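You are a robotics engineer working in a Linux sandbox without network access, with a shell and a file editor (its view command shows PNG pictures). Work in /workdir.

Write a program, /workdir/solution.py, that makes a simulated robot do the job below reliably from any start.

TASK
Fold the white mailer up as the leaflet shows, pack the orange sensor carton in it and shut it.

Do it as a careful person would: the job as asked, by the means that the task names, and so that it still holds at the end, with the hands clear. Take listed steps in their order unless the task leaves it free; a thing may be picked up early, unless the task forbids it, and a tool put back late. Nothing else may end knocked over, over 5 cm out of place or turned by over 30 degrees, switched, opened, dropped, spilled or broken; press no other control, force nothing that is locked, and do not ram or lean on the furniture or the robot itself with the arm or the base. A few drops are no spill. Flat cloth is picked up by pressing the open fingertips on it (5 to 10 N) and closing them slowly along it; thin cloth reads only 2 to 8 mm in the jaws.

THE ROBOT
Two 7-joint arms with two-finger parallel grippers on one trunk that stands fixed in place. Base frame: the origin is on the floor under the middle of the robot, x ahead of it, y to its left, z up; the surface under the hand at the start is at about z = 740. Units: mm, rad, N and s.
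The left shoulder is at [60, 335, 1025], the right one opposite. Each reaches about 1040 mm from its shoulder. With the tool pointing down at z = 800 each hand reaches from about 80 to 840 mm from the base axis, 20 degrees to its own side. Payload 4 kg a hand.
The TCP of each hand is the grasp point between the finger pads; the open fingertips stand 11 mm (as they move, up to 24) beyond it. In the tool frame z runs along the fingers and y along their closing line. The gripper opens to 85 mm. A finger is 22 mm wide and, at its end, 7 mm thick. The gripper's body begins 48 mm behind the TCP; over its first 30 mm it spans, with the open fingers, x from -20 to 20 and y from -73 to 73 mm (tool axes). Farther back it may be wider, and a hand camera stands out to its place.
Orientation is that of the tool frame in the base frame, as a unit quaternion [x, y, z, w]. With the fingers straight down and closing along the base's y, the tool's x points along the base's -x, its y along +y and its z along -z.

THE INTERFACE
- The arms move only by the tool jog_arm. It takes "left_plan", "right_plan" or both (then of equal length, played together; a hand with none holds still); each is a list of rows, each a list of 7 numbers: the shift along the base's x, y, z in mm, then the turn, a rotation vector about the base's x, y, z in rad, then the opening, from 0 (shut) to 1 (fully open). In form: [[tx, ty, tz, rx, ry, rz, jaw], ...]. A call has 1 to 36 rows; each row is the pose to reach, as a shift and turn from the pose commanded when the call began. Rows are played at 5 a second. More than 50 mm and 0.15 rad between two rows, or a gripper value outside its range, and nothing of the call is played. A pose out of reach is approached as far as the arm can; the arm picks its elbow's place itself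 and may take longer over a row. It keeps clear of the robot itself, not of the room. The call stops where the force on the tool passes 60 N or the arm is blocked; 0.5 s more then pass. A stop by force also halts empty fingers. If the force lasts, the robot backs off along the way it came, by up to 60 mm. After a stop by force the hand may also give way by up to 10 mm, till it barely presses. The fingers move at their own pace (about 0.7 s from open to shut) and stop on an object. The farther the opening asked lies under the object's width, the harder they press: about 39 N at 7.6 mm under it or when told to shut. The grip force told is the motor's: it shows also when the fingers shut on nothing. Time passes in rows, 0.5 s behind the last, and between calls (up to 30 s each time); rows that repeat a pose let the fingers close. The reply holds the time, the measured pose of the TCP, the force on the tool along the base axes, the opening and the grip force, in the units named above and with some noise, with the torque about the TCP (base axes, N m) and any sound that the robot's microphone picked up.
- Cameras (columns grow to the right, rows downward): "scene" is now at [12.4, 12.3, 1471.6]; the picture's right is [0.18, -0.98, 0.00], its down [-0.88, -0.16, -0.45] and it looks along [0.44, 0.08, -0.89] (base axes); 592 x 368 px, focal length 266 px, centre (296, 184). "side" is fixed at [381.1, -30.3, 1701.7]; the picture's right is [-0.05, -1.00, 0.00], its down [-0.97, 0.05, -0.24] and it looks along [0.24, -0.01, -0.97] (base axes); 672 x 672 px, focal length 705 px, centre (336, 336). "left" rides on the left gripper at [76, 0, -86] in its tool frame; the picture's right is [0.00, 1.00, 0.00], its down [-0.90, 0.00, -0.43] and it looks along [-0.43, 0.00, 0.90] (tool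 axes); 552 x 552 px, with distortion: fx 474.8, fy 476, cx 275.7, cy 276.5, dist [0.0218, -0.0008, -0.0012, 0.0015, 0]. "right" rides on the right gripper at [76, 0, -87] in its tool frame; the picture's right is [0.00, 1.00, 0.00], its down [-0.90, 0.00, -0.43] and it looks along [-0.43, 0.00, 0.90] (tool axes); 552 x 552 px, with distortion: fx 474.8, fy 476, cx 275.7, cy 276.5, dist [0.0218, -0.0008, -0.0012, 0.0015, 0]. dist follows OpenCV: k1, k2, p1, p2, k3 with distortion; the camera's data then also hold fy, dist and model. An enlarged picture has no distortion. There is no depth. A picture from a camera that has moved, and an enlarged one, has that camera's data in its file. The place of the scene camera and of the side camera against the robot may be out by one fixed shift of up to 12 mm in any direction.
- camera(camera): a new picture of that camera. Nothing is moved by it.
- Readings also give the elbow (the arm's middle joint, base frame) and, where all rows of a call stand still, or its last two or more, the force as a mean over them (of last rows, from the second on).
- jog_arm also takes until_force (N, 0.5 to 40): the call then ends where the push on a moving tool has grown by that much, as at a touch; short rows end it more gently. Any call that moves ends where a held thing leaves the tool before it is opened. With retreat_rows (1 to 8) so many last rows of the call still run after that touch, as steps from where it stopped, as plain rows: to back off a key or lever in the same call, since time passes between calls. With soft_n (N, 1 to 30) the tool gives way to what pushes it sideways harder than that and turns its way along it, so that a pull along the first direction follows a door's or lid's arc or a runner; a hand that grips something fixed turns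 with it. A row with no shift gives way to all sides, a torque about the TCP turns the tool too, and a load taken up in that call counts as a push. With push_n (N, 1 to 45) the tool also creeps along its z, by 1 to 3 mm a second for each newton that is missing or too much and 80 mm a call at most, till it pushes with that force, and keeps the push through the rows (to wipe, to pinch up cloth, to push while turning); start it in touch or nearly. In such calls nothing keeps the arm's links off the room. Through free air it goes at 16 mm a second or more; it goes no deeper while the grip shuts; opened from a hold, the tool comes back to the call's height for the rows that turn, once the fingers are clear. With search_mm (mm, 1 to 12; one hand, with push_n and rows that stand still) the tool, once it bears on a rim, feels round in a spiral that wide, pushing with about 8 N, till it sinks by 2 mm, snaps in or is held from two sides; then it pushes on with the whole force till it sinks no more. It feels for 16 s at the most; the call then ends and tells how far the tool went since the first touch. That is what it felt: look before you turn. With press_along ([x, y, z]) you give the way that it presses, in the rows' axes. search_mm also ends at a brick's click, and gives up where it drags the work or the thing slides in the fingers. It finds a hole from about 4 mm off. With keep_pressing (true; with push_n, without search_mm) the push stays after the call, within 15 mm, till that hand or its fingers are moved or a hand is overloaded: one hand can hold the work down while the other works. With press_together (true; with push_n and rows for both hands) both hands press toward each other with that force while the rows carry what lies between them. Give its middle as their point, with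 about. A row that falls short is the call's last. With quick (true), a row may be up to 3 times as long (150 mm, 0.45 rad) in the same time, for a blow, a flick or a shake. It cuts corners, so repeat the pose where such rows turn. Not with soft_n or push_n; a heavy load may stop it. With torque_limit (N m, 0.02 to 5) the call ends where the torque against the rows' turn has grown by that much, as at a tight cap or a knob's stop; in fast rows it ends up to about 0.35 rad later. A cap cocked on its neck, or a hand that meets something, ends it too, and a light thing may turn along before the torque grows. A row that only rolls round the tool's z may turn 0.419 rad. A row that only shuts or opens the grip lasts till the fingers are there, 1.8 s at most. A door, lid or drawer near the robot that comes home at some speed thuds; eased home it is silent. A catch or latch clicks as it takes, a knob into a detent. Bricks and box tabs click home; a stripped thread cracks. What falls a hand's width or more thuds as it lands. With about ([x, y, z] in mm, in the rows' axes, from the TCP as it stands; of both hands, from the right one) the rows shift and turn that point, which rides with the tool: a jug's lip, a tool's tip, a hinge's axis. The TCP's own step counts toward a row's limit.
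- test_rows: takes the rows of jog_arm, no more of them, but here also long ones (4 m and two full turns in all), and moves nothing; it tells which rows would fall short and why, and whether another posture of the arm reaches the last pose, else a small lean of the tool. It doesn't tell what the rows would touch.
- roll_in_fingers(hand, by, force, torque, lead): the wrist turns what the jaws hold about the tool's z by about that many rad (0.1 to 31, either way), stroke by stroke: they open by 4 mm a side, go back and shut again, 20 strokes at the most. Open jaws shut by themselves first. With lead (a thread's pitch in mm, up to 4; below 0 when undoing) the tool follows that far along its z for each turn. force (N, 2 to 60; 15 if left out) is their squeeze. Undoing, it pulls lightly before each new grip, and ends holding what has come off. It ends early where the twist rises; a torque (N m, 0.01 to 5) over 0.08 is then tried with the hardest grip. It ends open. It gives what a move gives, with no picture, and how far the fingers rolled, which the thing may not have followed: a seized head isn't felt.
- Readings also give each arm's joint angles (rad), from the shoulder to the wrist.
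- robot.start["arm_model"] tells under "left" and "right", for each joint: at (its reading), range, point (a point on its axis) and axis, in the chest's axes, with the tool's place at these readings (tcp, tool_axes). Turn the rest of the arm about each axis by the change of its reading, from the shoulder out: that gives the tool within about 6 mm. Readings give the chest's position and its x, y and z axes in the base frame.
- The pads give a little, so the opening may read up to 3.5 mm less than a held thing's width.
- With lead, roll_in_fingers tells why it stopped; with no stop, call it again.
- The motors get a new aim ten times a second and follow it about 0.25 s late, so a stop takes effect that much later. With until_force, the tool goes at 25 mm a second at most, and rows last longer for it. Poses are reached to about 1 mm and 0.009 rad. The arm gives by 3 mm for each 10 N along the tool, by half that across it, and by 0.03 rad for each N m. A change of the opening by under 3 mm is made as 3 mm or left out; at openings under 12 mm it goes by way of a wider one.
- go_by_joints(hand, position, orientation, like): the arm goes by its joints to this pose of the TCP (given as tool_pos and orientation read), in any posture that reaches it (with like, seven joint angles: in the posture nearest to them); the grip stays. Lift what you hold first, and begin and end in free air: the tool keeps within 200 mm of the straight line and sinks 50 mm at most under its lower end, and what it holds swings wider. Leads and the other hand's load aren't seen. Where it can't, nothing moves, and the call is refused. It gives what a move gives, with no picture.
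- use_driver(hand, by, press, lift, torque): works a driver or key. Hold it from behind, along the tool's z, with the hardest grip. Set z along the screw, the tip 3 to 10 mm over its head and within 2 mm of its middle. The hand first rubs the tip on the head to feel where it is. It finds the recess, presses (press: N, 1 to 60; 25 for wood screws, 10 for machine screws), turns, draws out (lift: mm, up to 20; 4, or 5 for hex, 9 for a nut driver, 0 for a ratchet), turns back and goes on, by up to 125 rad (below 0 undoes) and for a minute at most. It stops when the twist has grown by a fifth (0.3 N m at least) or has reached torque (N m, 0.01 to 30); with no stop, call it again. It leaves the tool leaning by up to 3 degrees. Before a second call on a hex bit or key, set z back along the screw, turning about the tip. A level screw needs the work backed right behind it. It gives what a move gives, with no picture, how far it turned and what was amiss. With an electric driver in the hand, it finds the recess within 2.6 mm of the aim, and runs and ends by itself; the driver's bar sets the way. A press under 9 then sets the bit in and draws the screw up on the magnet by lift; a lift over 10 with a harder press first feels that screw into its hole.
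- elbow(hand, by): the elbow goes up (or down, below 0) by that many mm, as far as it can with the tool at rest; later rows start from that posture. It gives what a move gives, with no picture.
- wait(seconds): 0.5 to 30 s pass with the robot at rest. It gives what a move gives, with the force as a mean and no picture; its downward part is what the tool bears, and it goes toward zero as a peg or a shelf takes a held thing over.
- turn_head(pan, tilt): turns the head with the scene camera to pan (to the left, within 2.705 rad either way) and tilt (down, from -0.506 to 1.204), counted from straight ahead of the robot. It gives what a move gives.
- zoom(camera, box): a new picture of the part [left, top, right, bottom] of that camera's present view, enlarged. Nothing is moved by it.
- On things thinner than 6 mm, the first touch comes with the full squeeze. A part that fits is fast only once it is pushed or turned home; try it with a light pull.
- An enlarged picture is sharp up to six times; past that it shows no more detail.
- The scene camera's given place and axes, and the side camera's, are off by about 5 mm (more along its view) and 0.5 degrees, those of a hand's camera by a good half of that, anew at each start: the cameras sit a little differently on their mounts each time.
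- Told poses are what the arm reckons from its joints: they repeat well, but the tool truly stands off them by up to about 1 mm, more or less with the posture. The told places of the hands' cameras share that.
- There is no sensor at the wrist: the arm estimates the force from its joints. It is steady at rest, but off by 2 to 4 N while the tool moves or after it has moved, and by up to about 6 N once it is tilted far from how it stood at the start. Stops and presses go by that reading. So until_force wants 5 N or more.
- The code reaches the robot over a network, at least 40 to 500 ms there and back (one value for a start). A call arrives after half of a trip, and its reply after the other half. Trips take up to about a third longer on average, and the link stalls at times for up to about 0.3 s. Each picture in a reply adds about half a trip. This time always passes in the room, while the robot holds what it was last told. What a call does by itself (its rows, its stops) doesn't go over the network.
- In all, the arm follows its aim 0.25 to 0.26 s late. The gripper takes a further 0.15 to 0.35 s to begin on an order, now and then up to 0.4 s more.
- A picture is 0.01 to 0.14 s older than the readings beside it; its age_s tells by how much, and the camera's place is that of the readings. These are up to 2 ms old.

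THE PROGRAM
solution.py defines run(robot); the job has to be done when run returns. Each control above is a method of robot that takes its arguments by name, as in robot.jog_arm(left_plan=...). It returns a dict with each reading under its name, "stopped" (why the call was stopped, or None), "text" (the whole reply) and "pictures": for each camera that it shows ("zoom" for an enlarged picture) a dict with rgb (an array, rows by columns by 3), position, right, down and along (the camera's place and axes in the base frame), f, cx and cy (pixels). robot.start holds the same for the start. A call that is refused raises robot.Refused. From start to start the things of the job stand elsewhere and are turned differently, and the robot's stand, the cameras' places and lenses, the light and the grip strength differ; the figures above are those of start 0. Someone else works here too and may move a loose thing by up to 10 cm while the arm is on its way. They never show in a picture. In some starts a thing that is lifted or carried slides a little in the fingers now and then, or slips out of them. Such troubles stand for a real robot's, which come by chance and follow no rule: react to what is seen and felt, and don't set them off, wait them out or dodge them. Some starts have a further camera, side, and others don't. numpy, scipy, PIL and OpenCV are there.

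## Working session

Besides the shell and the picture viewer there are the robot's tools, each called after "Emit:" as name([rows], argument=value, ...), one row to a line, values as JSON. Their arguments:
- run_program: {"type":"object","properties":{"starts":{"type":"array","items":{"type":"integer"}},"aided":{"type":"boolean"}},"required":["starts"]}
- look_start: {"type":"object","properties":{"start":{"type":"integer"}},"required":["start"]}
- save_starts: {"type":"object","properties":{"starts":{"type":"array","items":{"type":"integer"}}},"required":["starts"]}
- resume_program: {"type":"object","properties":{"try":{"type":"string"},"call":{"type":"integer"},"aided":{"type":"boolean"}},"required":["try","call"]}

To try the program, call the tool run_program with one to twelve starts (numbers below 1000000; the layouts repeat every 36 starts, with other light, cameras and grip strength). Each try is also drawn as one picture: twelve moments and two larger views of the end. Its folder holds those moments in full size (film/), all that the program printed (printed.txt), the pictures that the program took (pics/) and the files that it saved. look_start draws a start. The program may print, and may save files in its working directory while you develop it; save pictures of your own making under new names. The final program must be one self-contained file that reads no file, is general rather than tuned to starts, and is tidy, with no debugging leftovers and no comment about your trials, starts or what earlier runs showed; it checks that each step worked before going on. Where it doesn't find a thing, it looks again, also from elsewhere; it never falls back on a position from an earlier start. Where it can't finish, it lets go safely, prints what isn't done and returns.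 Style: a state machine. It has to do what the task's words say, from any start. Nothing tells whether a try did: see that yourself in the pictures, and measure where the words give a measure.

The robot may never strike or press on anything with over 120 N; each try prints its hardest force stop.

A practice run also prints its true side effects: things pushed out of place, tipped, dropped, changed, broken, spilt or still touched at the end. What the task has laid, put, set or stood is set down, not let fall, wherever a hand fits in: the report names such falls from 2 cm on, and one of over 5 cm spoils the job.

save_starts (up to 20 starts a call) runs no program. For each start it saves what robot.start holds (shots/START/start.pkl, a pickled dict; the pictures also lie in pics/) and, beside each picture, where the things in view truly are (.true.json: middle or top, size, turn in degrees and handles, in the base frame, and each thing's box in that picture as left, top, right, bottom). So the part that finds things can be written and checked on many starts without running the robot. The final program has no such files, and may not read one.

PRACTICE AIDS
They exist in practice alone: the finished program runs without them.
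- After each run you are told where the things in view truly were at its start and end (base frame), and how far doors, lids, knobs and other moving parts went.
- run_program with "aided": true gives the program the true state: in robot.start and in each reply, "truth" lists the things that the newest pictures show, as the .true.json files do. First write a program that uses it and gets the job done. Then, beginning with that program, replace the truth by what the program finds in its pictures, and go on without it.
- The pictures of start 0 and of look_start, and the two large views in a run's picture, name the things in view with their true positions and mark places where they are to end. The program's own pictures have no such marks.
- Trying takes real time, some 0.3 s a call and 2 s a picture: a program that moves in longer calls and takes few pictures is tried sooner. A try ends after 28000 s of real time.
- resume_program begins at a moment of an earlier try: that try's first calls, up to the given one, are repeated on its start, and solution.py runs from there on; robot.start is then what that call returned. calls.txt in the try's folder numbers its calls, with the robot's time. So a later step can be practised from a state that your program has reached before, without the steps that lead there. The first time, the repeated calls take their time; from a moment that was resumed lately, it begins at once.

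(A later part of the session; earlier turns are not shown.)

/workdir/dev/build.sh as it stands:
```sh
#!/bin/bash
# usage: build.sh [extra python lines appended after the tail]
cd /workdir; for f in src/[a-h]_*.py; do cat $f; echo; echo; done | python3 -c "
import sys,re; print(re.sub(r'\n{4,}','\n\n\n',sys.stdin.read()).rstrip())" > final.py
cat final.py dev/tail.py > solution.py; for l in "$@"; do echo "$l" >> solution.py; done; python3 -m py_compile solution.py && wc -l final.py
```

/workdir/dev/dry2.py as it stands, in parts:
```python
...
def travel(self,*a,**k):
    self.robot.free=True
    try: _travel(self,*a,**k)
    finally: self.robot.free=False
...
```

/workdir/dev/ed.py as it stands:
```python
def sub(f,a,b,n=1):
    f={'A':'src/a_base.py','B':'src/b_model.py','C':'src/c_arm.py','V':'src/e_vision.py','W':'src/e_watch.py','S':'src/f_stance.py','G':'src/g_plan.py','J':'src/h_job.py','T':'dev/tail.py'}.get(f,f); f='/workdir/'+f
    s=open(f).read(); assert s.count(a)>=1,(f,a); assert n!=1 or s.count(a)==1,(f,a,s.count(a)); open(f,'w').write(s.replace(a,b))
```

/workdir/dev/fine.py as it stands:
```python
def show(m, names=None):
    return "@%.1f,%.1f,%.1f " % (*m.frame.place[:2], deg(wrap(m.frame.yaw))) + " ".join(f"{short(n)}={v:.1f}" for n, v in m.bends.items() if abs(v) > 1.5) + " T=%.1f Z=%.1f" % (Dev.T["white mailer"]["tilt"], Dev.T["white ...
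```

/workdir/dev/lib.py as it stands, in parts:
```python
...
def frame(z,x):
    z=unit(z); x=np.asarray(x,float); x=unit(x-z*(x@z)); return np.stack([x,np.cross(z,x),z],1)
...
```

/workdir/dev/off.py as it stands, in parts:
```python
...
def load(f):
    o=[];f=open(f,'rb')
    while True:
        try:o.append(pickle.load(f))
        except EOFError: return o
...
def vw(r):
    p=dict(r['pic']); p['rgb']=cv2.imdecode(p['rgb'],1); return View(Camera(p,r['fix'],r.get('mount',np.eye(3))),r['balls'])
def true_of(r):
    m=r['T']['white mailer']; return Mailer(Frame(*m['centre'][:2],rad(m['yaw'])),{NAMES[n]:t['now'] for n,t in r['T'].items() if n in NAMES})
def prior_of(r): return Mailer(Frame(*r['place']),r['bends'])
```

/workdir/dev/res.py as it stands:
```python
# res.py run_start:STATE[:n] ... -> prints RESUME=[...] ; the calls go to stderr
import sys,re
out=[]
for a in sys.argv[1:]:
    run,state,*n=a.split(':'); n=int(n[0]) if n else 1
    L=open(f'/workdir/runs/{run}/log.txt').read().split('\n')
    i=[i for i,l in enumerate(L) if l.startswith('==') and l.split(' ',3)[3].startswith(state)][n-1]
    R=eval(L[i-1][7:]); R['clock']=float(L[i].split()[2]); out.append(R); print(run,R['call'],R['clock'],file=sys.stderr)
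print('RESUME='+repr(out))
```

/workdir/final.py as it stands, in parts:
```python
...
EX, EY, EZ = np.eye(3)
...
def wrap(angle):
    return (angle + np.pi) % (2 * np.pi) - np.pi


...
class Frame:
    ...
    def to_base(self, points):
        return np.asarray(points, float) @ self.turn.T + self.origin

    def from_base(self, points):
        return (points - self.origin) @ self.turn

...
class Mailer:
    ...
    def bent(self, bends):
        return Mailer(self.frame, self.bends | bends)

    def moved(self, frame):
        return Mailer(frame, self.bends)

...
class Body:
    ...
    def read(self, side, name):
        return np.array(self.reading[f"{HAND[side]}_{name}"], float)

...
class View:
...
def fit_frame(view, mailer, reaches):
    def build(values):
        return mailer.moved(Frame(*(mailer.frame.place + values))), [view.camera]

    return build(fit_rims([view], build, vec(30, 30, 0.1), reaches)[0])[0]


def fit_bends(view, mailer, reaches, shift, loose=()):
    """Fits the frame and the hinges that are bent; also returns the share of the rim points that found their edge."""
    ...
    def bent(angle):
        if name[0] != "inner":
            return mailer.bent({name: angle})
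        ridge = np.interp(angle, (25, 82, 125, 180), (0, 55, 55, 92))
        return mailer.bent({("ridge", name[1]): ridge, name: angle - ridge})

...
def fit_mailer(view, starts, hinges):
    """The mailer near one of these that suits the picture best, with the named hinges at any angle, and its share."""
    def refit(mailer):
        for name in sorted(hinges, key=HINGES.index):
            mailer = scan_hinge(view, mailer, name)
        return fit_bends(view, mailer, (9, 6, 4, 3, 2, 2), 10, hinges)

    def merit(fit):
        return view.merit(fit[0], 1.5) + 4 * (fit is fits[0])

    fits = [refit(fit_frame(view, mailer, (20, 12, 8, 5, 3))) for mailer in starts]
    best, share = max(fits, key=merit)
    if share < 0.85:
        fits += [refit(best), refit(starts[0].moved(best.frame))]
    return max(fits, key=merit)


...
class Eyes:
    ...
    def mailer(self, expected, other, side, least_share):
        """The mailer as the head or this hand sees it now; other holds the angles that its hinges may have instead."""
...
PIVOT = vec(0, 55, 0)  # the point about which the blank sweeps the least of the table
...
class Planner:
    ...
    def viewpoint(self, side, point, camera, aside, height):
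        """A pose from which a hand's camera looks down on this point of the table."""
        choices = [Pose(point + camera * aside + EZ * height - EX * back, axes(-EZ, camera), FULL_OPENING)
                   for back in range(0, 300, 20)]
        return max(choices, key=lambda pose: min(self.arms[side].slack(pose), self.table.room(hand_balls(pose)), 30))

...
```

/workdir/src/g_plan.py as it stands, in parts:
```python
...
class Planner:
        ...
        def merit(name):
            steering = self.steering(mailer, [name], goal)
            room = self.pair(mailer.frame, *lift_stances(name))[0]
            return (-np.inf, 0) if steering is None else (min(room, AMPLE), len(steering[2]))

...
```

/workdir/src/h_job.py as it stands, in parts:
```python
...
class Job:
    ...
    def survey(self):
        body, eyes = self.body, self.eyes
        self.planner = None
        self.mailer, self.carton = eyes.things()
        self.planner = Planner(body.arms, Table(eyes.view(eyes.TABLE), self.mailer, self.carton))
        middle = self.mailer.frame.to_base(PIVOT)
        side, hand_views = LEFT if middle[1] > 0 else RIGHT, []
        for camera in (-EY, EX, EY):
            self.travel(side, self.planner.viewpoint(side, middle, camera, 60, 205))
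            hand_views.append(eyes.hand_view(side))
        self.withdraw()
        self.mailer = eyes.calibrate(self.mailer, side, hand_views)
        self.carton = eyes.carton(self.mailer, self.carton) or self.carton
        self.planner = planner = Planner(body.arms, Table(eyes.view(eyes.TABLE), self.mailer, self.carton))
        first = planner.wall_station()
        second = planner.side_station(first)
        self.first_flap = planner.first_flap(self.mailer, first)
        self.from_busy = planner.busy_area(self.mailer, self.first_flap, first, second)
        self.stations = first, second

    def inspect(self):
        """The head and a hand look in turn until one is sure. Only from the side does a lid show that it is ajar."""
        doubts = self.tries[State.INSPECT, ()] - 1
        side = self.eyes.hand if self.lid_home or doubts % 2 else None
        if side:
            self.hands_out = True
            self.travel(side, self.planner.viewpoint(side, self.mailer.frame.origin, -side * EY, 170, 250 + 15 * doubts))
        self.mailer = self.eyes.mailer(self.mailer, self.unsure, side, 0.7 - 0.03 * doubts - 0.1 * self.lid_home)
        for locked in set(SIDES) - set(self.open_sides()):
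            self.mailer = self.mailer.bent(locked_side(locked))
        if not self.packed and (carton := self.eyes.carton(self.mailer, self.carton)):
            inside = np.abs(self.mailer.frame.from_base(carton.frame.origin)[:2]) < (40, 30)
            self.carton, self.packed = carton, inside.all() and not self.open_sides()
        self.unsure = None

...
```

View /workdir/pics/v.png

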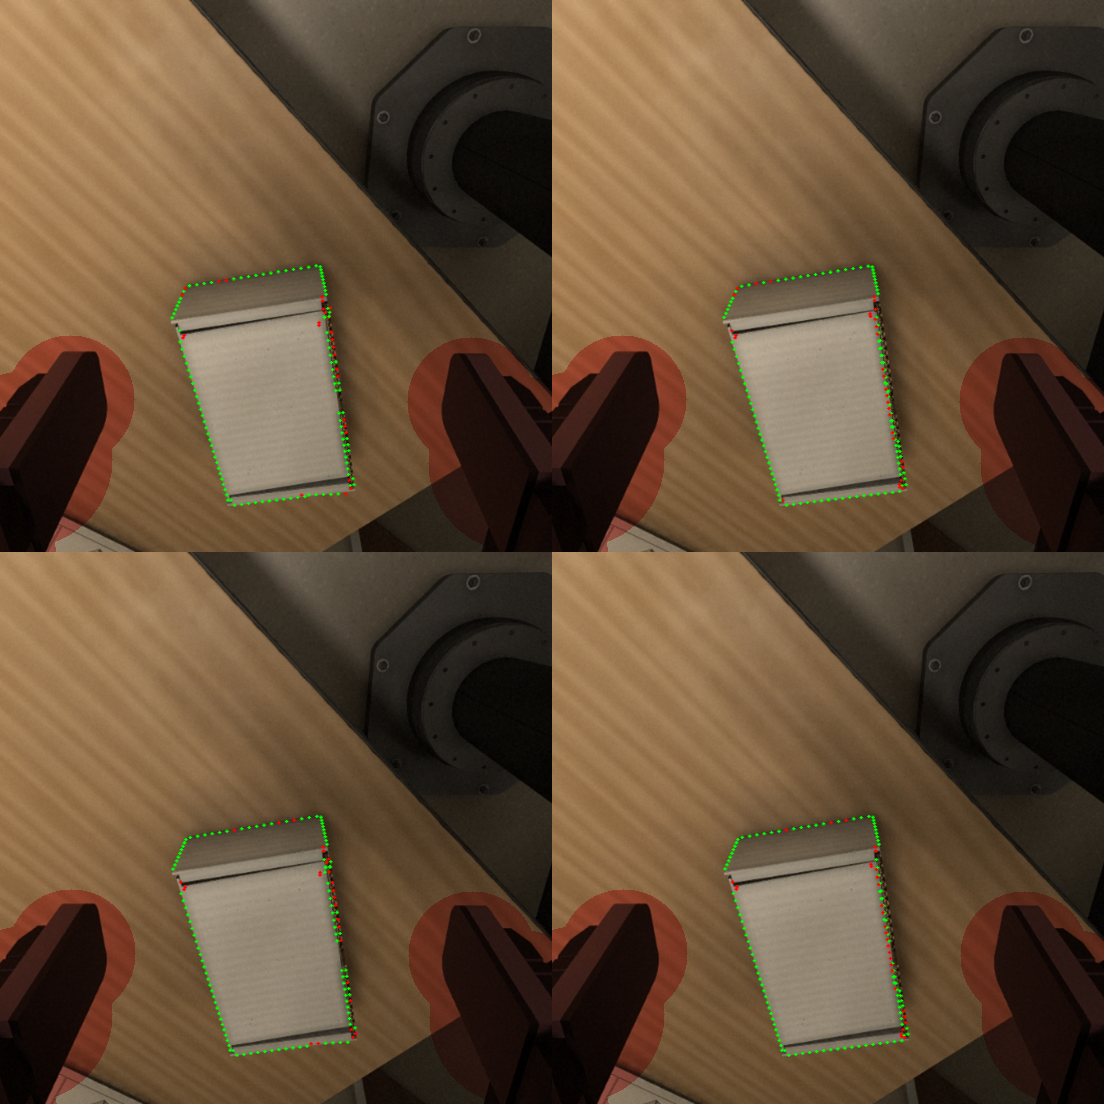

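```bash
cd /workdir; cat src/g_plan.py; cat > t21.py <<'E'
exec(open('dev/off.py').read())
import sys
for f in sorted(glob.glob('data/looks_0[56]*.pkl')):
    R=[r for r in load(f) if r['kind']=='mailer' and r.get('hand') and r['T'] and r['bends'].get('lid',0)>80]
    for r in R[:1]:
        v=vw(r); e=prior_of(r); t=true_of(r); H=r['hinges']
        m,sh=fit_mailer(v,[e]+[e.bent(H)]*bool(H),[h for h in H if h[0]!='ridge'])
        print(f[11:-4],round(deg(wrap(t.frame.yaw))),t.frame.origin[:2].round(),t.frame.from_base(v.camera.eye).round(),round(m['lid']),round(t['lid']),round(sh,2),[round(v.merit(m.bent({'lid':a}),1.5)) for a in (70,76,80,84,88,91)],flush=True)
E
timeout 500 python3 t21.py
```

```text
# ---------------------------------------------------------------- planning

AMPLE = 20.0  # mm of room that are enough
PIVOT = vec(0, 55, 0)  # the point about which the blank sweeps the least of the table
FOOTPRINT = RIM_PLACE[RIM_CUT][::3]
WALLS_UP = {"front": 90, "back": 90}
FLOOR_CORNERS = vec(*[(x, y, 0) for x in (-88, 88) for y in (-52, 52)])


def carton_balls(carton):
    middles = [(x, 0, carton.size[2] - 22) for x in (-36, -18, 0, 18, 36)]
    return np.c_[carton.frame.to_base(middles), np.full(5, 26)]


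def footprint(bends):
    """The rim points that lie low while the mailer is bent like this, in its frame."""
    points = Mailer(Frame(0, 0, 0), bends).place(RIM_PANEL, RIM_PLACE)[::3] - EZ * TABLE_Z
    return points[points[:, 2] < 70]


class Planner:
    """Chooses places on the table, and stances, that the arms can serve."""

    def __init__(self, arms, table):
        self.arms, self.table = arms, table
        self.posture = {s: arms[s].follow(rest_pose(s), vec(0, 0.3, 0, 1.7, 0, 1.2, 0)) for s in SIDES}

    def trace(self, side, poses):
        """For each pose in turn, the room that the arm has, and its balls; ends where the arm can't follow."""
        arm, joints, solve = self.arms[side], self.posture[side], self.arms[side].reach
        for pose in poses:
            joints, solve = solve(pose, joints), arm.follow
            if joints is None:
                yield -np.inf, hand_balls(pose)
                return
            balls = arm.balls(joints, pose)
            yield min(arm.slack(pose) + 8, 140 * arm.margin(joints), self.table.room(balls) + 10), balls

    def rate(self, frame, stance):
        """The least room that the stance has, and all the balls that it fills."""
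        rooms, balls = zip(*self.trace(stance.side, [stance.pose(frame, *key) for key in stance.keys]))
        return min(rooms), balls

    def pair(self, frame, workers, holders):
        """The room, worker and holder of the first pair that has ample room, or else of the best one."""
        rated, best = {}, (-np.inf, None, None)
        for worker in workers:
            work_room, work_balls = self.rate(frame, worker)
            for number, holder in enumerate(holders):
                if holder.side == worker.side or work_room <= best[0]:
                    continue
                if number not in rated:
                    rated[number] = self.rate(frame, holder)
                hold_room, hold_balls = rated[number]
                support = self.table.inside[self.table.cells(fingertips(holder.pose(frame, 0)))].min()
                gap = min(ball_gap(balls, hold_balls[-1]) for balls in work_balls)
                room = min(work_room, hold_room, 2 * support - 10, gap + 12)
                if room >= AMPLE:
                    return room, worker, holder
                best = max(best, (room, worker, holder), key=lambda entry: entry[0])
        return best

    def lies_well(self, frame, points):
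        """The room of a mailer with this footprint: clear of other things, and with its floor on the table."""
        table = self.table
        return min(table.from_things[table.cells(frame.to_base(points))].min(),
                   table.inside[table.cells(frame.to_base(FLOOR_CORNERS))].min() + 20)

    @staticmethod
    def first_ample(frames, rooms):
        """The first frame at which all rooms are ample, or else the best of them."""
        best = (-np.inf, None)
        for frame in frames:
            least = np.inf
            for room in rooms:
                least = min(least, room(frame))
                if least <= best[0]:
                    break
            else:
                best = (least, frame)
                if least >= AMPLE:
                    break
        if best[0] < 0:
            raise Setback("there is no room on the table to fold the mailer")
        return best[1]

    def viewpoint(self, side, point, camera, aside, height):
        """A pose from which a hand's camera looks down on this point of the table."""
        choices = [Pose(point + camera * aside + EZ * height - EX * back, axes(-EZ, camera), FULL_OPENING)
                   for back in range(0, 300, 20)]
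        return max(choices, key=lambda pose: min(self.arms[side].slack(pose), self.table.room(hand_balls(pose)), 30))

    def wall_station(self):
        """Where the front and back walls are raised: with the lid away from the robot, or as nearly so as fits."""
        places = [(x, y, turn) for x in range(370, 480, 15) for y in range(-120, 121, 20) for turn in range(-60, 61, 15)]
        places.sort(key=lambda p: abs(p[0] - 430) + 0.4 * abs(p[1] + 20) + 3 * abs(p[2]))
        behind = np.r_[footprint({}), [(x, 280, 0) for x in (-30, 0, 30)]]
        choices = [swing_stances(), push_stances(1), push_stances(-1), lift_stances("tuck"), lift_stances("front")]
        return self.first_ample((Frame(x, y, rad(turn - 90)) for x, y, turn in places),
                                [lambda frame: self.lies_well(frame, behind)]
                                + [lambda frame, choice=choice: self.pair(frame, *choice)[0] for choice in choices])

    def side_station(self, near):
        """Where the rest is done: square in front of the robot, so that both hands can come from the sides."""
        frames = [Frame(x, y, rad(turn - 90))
                  for x in range(400, 480, 15) for y in range(-120, 101, 20) for turn in (0, -8, 8)]
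        frames.sort(key=lambda frame: (abs(deg(frame.yaw) + 90) > 1,
                                       min(frame.offset(near), 40) * 3 + frame.offset(Frame(430, -20, rad(-90)))))
        points = footprint(WALLS_UP)
        stances = [stance for side in SIDES for stance in side_stances(side)]
        return self.first_ample(frames, [lambda frame: self.lies_well(frame, points)]
                                + [lambda frame, stance=stance: self.rate(frame, stance)[0] for stance in stances])

    def slides(self, mailer, goal, carton=None):
        """For each way round that is worth trying, the frames through which to slide the mailer to the goal."""
        start, table, points = mailer.frame, self.table, footprint(mailer.bends)
        a, b = start.to_base(PIVOT), goal.to_base(PIVOT)
        shares = np.linspace(0, 1, 21)[:, None]
        short, found = wrap(goal.yaw - start.yaw), []
        for turn in [short] + [short - np.sign(short) * 2 * np.pi] * int(abs(short) > 2.2):
            best = (np.inf, None)
            for timing in ((0, 1), (0.25, 0.75), (0, 0.5), (0.5, 1)):
                yaws = start.yaw + turn * np.interp(shares[:, 0], timing, (0, 1))
                turns = np.array([rot(EZ * yaw) for yaw in yaws])
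                around = np.einsum("tij,nj->tni", turns, points - PIVOT)
                for detour in table_grid((-120, -120), (121, 121), 30).reshape(-1, 3) * (1, 1, 0):
                    pivots = a + (b - a) * shares + detour * np.interp(shares, (0, 0.3, 0.7, 1), (0, 1, 1, 0))
                    swept = around + pivots[:, None]
                    room = np.minimum(table.from_things[table.cells(swept)], swept[..., 0] - 130).min(1)
                    room = np.minimum(room, table.inside[table.cells(pivots)] - 70)
                    if carton is not None:
                        apart = np.linalg.norm(swept[:, :, None, :2] - carton_balls(carton)[::2, :2], axis=3)
                        room = np.minimum(room, apart.min((1, 2)) - 20)
                    length = np.linalg.norm(np.diff(pivots, axis=0), axis=1).sum() + 60 * abs(turn) + 20 * timing[0]
                    cost = length + (np.maximum(25 - room, 0) ** 2).sum() + np.maximum(pivots[:, 0] - 540, 0).sum() / 8
                    if cost < best[0]:
                        best = (cost, [Frame(*o[:2], yaw) for o, yaw in zip(pivots - turns @ PIVOT, yaws)])
            found.append(best)
        return [frames for cost, frames in sorted(found, key=lambda entry: entry[0])
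                if cost < min(entry[0] for entry in found) + 400]

    def steering(self, mailer, flaps, goal, carton=None):
        """The flap, stance and frames with which one hand brings the mailer farthest toward the goal."""
        best = ((-1, 0), None)
        for frames in self.slides(mailer, goal, carton):
            for name in flaps:
                for stance in (pincher(name, side, camera) for side in SIDES for camera in (1, -1)):
                    poses = [stance.pose(frames[0], *key) for key in stance.keys]
                    poses += [stance.pose(frame, 0, 20) for frame in frames[1:]]
                    rooms = np.minimum.accumulate([room for room, _ in self.trace(stance.side, poses)])
                    count = (rooms > 5).sum()
                    merit = (count, rooms[count - 1])
                    if count > len(stance.keys) and merit > best[0]:
                        best = (merit, (name, stance, frames[:count - len(stance.keys) + 1]))
        return best[1]

    def first_flap(self, mailer, goal):
        """The flap to raise first, to have something to steer the blank by."""
        def merit(name):
            steering = self.steering(mailer, [name], goal)
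            room = self.pair(mailer.frame, *lift_stances(name))[0]
            return (-np.inf, 0) if steering is None else (min(room, AMPLE), len(steering[2]))

        return max(("front", "tuck"), key=merit)

    def busy_area(self, mailer, flap, wall_station, side_station):
        """For each cell of the table, how far it is from where the mailer and the hands will pass low."""
        table = self.table
        busy = np.zeros(table.inside.shape, np.uint8)
        first = self.steering(mailer, [flap], wall_station)
        slides = [Mailer(frame) for frame in (first[2] if first else []) + [mailer.frame, wall_station]]
        slides += [Mailer(frame, WALLS_UP) for frame in self.slides(Mailer(wall_station, WALLS_UP), side_station)[0]]
        for slid in slides:
            busy[table.cells(slid.cloud())] = 1
        busy = cv2.morphologyEx(busy, cv2.MORPH_CLOSE, np.ones((9, 9), np.uint8))
        stances = [(mailer.frame, self.pair(mailer.frame, *lift_stances(flap))[1])]
        stances += [(wall_station, lifter(name, LEFT)) for name in ("front", "tuck")]
        stances += [(side_station, stance) for side in SIDES for stance in side_stances(side)]
        for frame, stance in stances:
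            for ball in np.concatenate([hand_balls(stance.pose(frame, *key)) for key in stance.keys] if stance else [[]]):
                above = max(ball[2] - TABLE_Z - CARTON[2] - 4, 0)
                if above < ball[3]:
                    radius = np.sqrt(ball[3] ** 2 - above ** 2) / table.CELL
                    cv2.circle(busy, np.int32(table.cells(ball))[::-1], int(radius), 1, -1)
        return table.distance(busy > 0)

    def parked_room(self, carton, from_busy):
        table = self.table
        rim = vec(*[(x, y, 0) for x in np.linspace(-0.5, 0.5, 5) for y in (-0.5, 0.5)]) * carton.size
        cells = table.cells(carton.frame.to_base(rim))
        return min(from_busy[cells].min(), table.from_things[cells].min(), table.inside[cells].min() + 5)

    def grasp(self, cartons, sides=SIDES):
        """The room, side and camera direction with which one hand best takes the carton through these places."""
        def room(side, camera):
            poses = [grasp_pose(carton, camera, rise, 70) for carton in cartons for rise in (0, 70)]
            return min(room for room, _ in self.trace(side, poses))

        return max(((min(room(side, camera), 2 * AMPLE), side, camera) for side in sides for camera in (1, -1)),
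                   key=lambda entry: entry[0])

    def parking(self, carton, from_busy):
        """A place for the carton that is out of the way, and not farther off than need be."""
        _, side, _ = self.grasp([carton])
        spots = table_grid((220, -520), (800, 560), 12).reshape(-1, 3)
        spots = spots[np.minimum(from_busy, self.table.inside)[self.table.cells(spots)] > 20]
        places = [carton._replace(frame=Frame(x, y, carton.frame.yaw + turn))
                  for x, y, _ in spots for turn in rad(np.arange(-90, 90, 15))]
        places = [place for place in places if self.arms[side].slack(grasp_pose(place, 1, 70)) > 12]
        places.sort(key=lambda place: 0.01 * place.frame.offset(carton.frame) - min(self.parked_room(place, from_busy), 25))
        for place in places:
            if self.grasp([place])[0] > 15 and self.grasp([carton, place], [side])[0] > 5:
                return place
        raise Setback("there is no place for the carton out of the way")
056_115 -89 [460. -44.] [-169.   29.  397.] 95 91 0.6 [82, 100, 114, 117, 127, 146]
056_116 -91 [446.  79.] [-171.   24.  396.] 92 91 0.66 [84, 95, 110, 112, 136, 178]
056_125 -90 [445. -24.] [-169.   25.  396.] 85 91 0.68 [147, 163, 170, 177, 197, 193]
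056_128 -86 [427. -31.] [-170.   40.  397.] 91 91 0.78 [156, 168, 181, 185, 225, 216]
056_135 -89 [434. -26.] [-169.   30.  397.] 84 91 0.67 [161, 177, 187, 185, 206, 204]
056_136 -90 [442. -27.] [167.  27. 396.] 94 91 0.7 [118, 131, 138, 145, 148, 177]
057_109 -91 [430.  20.] [247.   3. 338.] 94 92 0.7 [132, 145, 159, 172, 170, 192]
057_110 -87 [437. -39.] [246. -14. 334.] 95 91 0.72 [76, 84, 99, 119, 128, 159]
057_118 -91 [434. -44.] [246.   4. 336.] 93 92 0.8 [97, 108, 120, 142, 150, 183]
057_119 -89 [440. -43.] [241.  -9. 334.] 94 92 0.81 [116, 125, 138, 159, 169, 191]
057_126 -90 [439. -57.] [246.  -2. 338.] 94 91 0.66 [67, 79, 95, 114, 123, 158]
057_131 -90 [432. -22.] [243.  -0. 336.] 93 91 0.77 [67, 76, 91, 115, 121, 162]
057_132 -88 [434.  18.] [-241.    6.  334.] 92 92 0.68 [94, 96, 106, 121, 162, 177]
057_134 -89 [434.  22.] [248.  -4. 341.] 88 92 0.69 [90, 101, 115, 136, 187, 199]
057_137 -87 [431.  14.] [246. -14. 335.] 95 91 0.71 [69, 79, 90, 107, 125, 150]
057_138 -87 [447. -46.] [241. -13. 335.] 94 91 0.87 [103, 116, 131, 151, 163, 214]
057_139 -89 [439. -40.] [244.  -6. 334.] 93 91 0.81 [103, 114, 130, 151, 160, 195]
057_140 -89 [444. -49.] [243.  -7. 338.] 95 92 0.84 [98, 110, 126, 142, 154, 196]
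065_156 -90 [439. -24.] [243.  -0. 336.] 92 91 0.91 [178, 198, 201, 213, 216, 215]
065_157 -88 [432.  21.] [246. -11. 341.] 95 91 0.81 [105, 117, 129, 148, 156, 187]
065_158 -88 [446. -46.] [249. -11. 344.] 94 91 0.89 [132, 156, 170, 186, 183, 208]
065_159 -91 [448. -49.] [241.   3. 336.] 93 91 0.93 [161, 173, 186, 199, 197, 219]
065_160 -91 [440. -26.] [249.   3. 337.] 92 91 0.7 [51, 60, 73, 97, 106, 151]
065_161 -89 [444. -21.] [247.  -4. 338.] 94 92 0.78 [65, 75, 92, 110, 119, 161]
065_162 -89 [443. -56.] [245.  -6. 336.] 95 91 0.9 [146, 161, 172, 190, 186, 209]
065_163 -79 [426.  64.] [238. -50. 335.] 83 91 0.8 [118, 132, 157, 208, 208, 211]
065_164 -90 [419. -20.] [248.  -2. 340.] 88 92 0.62 [43, 57, 69, 91, 145, 147]
065_166 -92 [450. -27.] [247.   5. 337.] 93 92 0.79 [95, 106, 114, 134, 143, 183]
065_167 -92 [435. -29.] [247.   8. 342.] 99 91 0.79 [67, 80, 91, 109, 118, 145]
```

```bash
cd /workdir; (python3 t13.py 0 3 '065_15[6-9]' > o1.txt & python3 t13.py 1 3 '065_15[6-9]' > o2.txt; wait); cat o1.txt o2.txt
python3 - <<'E'
exec(open('dev/ed.py').read())
sub('V','''        fits += [refit(best), refit(starts[0].moved(best.frame))]
''','''        expected = starts[0].moved(best.frame)
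        fits += [refit(best), refit(expected), fit_bends(view, expected, reaches, 10, hinges)]
''')
sub('V','''        return fit_bends(view, mailer, (9, 6, 4, 3, 2, 2), 10, hinges)
''','''        return fit_bends(view, mailer, reaches, 10, hinges)
''')
sub('V','''    fits = [refit(fit_frame(view, mailer, (20, 12, 8, 5, 3))) for mailer in starts]
''','''    reaches = (9, 6, 4, 3, 2, 2)
    fits = [refit(fit_frame(view, mailer, (20, 12, 8, 5, 3))) for mailer in starts]
''')
sub('J','''            self.travel(side, self.planner.viewpoint(side, self.mailer.frame.origin, -side * EY, 170, 250 + 15 * doubts))
''','''            middle = self.mailer.frame.to_base(PIVOT)
            self.travel(side, self.planner.viewpoint(side, middle, -side * EY, 170, 250 + 15 * doubts))
''')
E
(python3 t13.py 0 3 '065_15[6-9]' > o1.txt & python3 t13.py 1 3 '065_15[6-9]' > o2.txt; wait); cat o1.txt o2.txt
```

```text
065_156 17 [0.74 0.52] 
065_158 16 [0.82 0.79] 
065_157 16 [0.79 0.84] 
065_159 16 [0.72 0.6 ] 
065_156 17 [0.74 0.52] 
065_158 16 [0.82 0.79] 
065_157 16 [0.79 0.84] 
065_159 16 [0.72 0.6 ] 
```

```bash
cd /workdir; sed -i 's/looks_0\[56\]\*/looks_0[56][5-7]*/' t21.py; timeout 550 python3 t21.py | cut -d']' -f3 | cut -d'[' -f1 | tr '\n' ';'
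```

```text
 91 91 0.7 ; 92 91 0.66 ; 86 91 0.73 ; 91 91 0.78 ; 93 91 0.72 ; 90 91 0.85 ; 94 92 0.7 ; 95 91 0.72 ; 91 92 0.89 ; 94 92 0.81 ; 91 91 0.74 ; 93 91 0.77 ; 92 92 0.68 ; 91 92 0.81 ; 95 91 0.71 ; 94 91 0.87 ; 91 91 0.87 ; 91 92 0.88 ; 92 91 0.91 ; 95 91 0.81 ; 94 91 0.89 ; 93 91 0.93 ; 92 91 0.7 ; 94 92 0.78 ; 95 91 0.9 ; 83 91 0.8 ; 91 92 0.66 ; 93 92 0.79 ; 99 91 0.79 ;
```

```bash
cd /workdir; R=$(python3 dev/res.py "065_start165:LOCK_SIDE 1" "065_start165:LOCK_SIDE 1:2" "065_start163:SHUT"); dev/build.sh "$R" "$(cat dev/fine.py)" 'STOP="PACK"'
```

```text
1922 final.py
065_start165 269 614.0
065_start165 305 688.0
065_start163 388 849.0
```

Emit:
resume_program(try="runs/065_start165", call=269, aided=true)

```text
start 165: the program ran to its end; ended at 770 s after 78 calls; force stops 0; side effects: none; picture: runs/068_start165/film.png
truly, at the start (base frame, mm): white mailer middle [607.0, -163.0, 741.0], turned -79.0 degrees; orange sensor carton middle [477.0, 64.0, 754.0], turned -38.0 degrees; white mailer inside top [611.0, -162.0, 743.0], turned -79.0 degrees; white mailer right front ear middle [551.0, -283.0, 741.0], turned to -0.0 degrees (shut 90.0, open 0.0); white mailer right wall top middle [635.0, -307.0, 741.0], turned to -0.0 degrees (shut 90.0, open 0.0); white mailer right inner wall middle [641.0, -337.0, 741.0], turned to -0.0 degrees (shut 90.0, open 0.0); white mailer right outer wall middle [629.0, -277.0, 741.0], turned to -0.0 degrees (shut 90.0, open 0.0); white mailer front wall middle [529.0, -178.0, 741.0], turned to 0.0 degrees (shut 90.0, open 0.0); white mailer right back ear middle [703.0, -253.0, 741.0], turned to 0.0 degrees (shut 90.0, open 0.0); white mailer back wall middle [684.0, -148.0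, 741.0], turned to -0.0 degrees (shut 90.0, open 0.0); white mailer left front ear middle [510.0, -73.0, 741.0], turned to -0.0 degrees (shut 90.0, open 0.0); white mailer left inner wall middle [573.0, 11.0, 741.0], turned to -0.0 degrees (shut 90.0, open 0.0); white mailer right lid wing middle [779.0, -228.0, 741.0], turned to 0.0 degrees (shut 90.0, open 0.0); white mailer left wall top middle [578.0, -19.0, 741.0], turned to -0.0 degrees (shut 90.0, open 0.0); white mailer left outer wall middle [584.0, -49.0, 741.0], turned to -0.0 degrees (shut 90.0, open 0.0); white mailer lid middle [760.0, -133.0, 741.0], turned to -0.0 degrees (shut 90.0, open 0.0)
truly, at the end (base frame, mm): white mailer middle [438.0, -20.0, 741.0], turned -91.0 degrees; orange sensor carton middle [655.0, 90.0, 754.0], turned -23.0 degrees; white mailer inside top [442.0, -20.0, 743.0], turned -91.0 degrees; white mailer right lid wing middle [490.0, -117.0, 847.0], turned to 0.2 degrees (shut 90.0, open 0.0); white mailer right wall top middle [438.0, -105.0, 796.0], turned to 92.5 degrees (shut 90.0, open 0.0); white mailer left lid wing middle [492.0, 77.0, 847.0], turned to 0.4 degrees (shut 90.0, open 0.0); white mailer right outer wall middle [438.0, -108.0, 769.0], turned to 89.5 degrees (shut 90.0, open 0.0); white mailer right front ear middle [408.0, -104.0, 768.0], turned to 89.4 degrees (shut 90.0, open 0.0); white mailer right inner wall middle [438.0, -101.0, 770.0], turned to 86.7 degrees (shut 90.0, open 0.0); white mailer right back ear middle [467.0, -105.0, 768.0], turned to 89.4 degrees (shut 90.0, open 0.0); white mailer tuck flap middle [491.0, -20.0, 920.0], turned to 4.4 degrees (shut 90.0, open 0.0); white mailer left wall top middle [439.0, 66.0, 796.0], turned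 to 93.3 degrees (shut 90.0, open 0.0); white mailer left outer wall middle [439.0, 69.0, 769.0], turned to 89.5 degrees (shut 90.0, open 0.0); white mailer left front ear middle [410.0, 66.0, 768.0], turned to 89.4 degrees (shut 90.0, open 0.0); white mailer lid middle [491.0, -20.0, 846.0], turned to -0.3 degrees (shut 90.0, open 0.0); white mailer left inner wall middle [439.0, 62.0, 769.0], turned to 85.9 degrees (shut 90.0, open 0.0)
truly, parts that move: white mailer right front ear turns from 90 (shut) to 0 (open) degrees: -0 at the start, -0 to 91.8 on the way, 89.4 at the end; white mailer right wall top turns from 90 (shut) to 0 (open) degrees: -0 at the start, -0 to 94.8 on the way, 92.5 at the end; white mailer right inner wall turns from 90 (shut) to 0 (open) degrees: -0 at the start, -0 to 108.6 on the way, 86.7 at the end; white mailer right outer wall turns from 90 (shut) to 0 (open) degrees: -0 at the start, -0 to 90.6 on the way, 89.5 at the end; white mailer front wall turns from 90 (shut) to 0 (open) degrees: 0 at the start, 0 to 89.3 on the way, 88.9 at the end; white mailer right back ear turns from 90 (shut) to 0 (open) degrees: 0 at the start, 0 to 103.1 on the way, 89.4 at the end; white mailer back wall turns from 90 (shut) to 0 (open) degrees: -0 at the start, -0 to 89.2 on the way, 89.2 at the end; white mailer left front ear turns from 90 (shut) to 0 (open) degrees: -0 at the start, -0 to 90.9 on the way, 89.4 at the end
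t=769 PACK {} @438.0,-20.0,-91.0 fr=88.9 ba=89.2 tu=4.4 Lfe=89.4 Lbe=89.4 Lo=89.5 Lr=93.3 Li=85.9 Rfe=89.4 Rbe=89.4 Ro=89.5 Rr=92.5 Ri=86.7 T=0.0 Z=741.0
```

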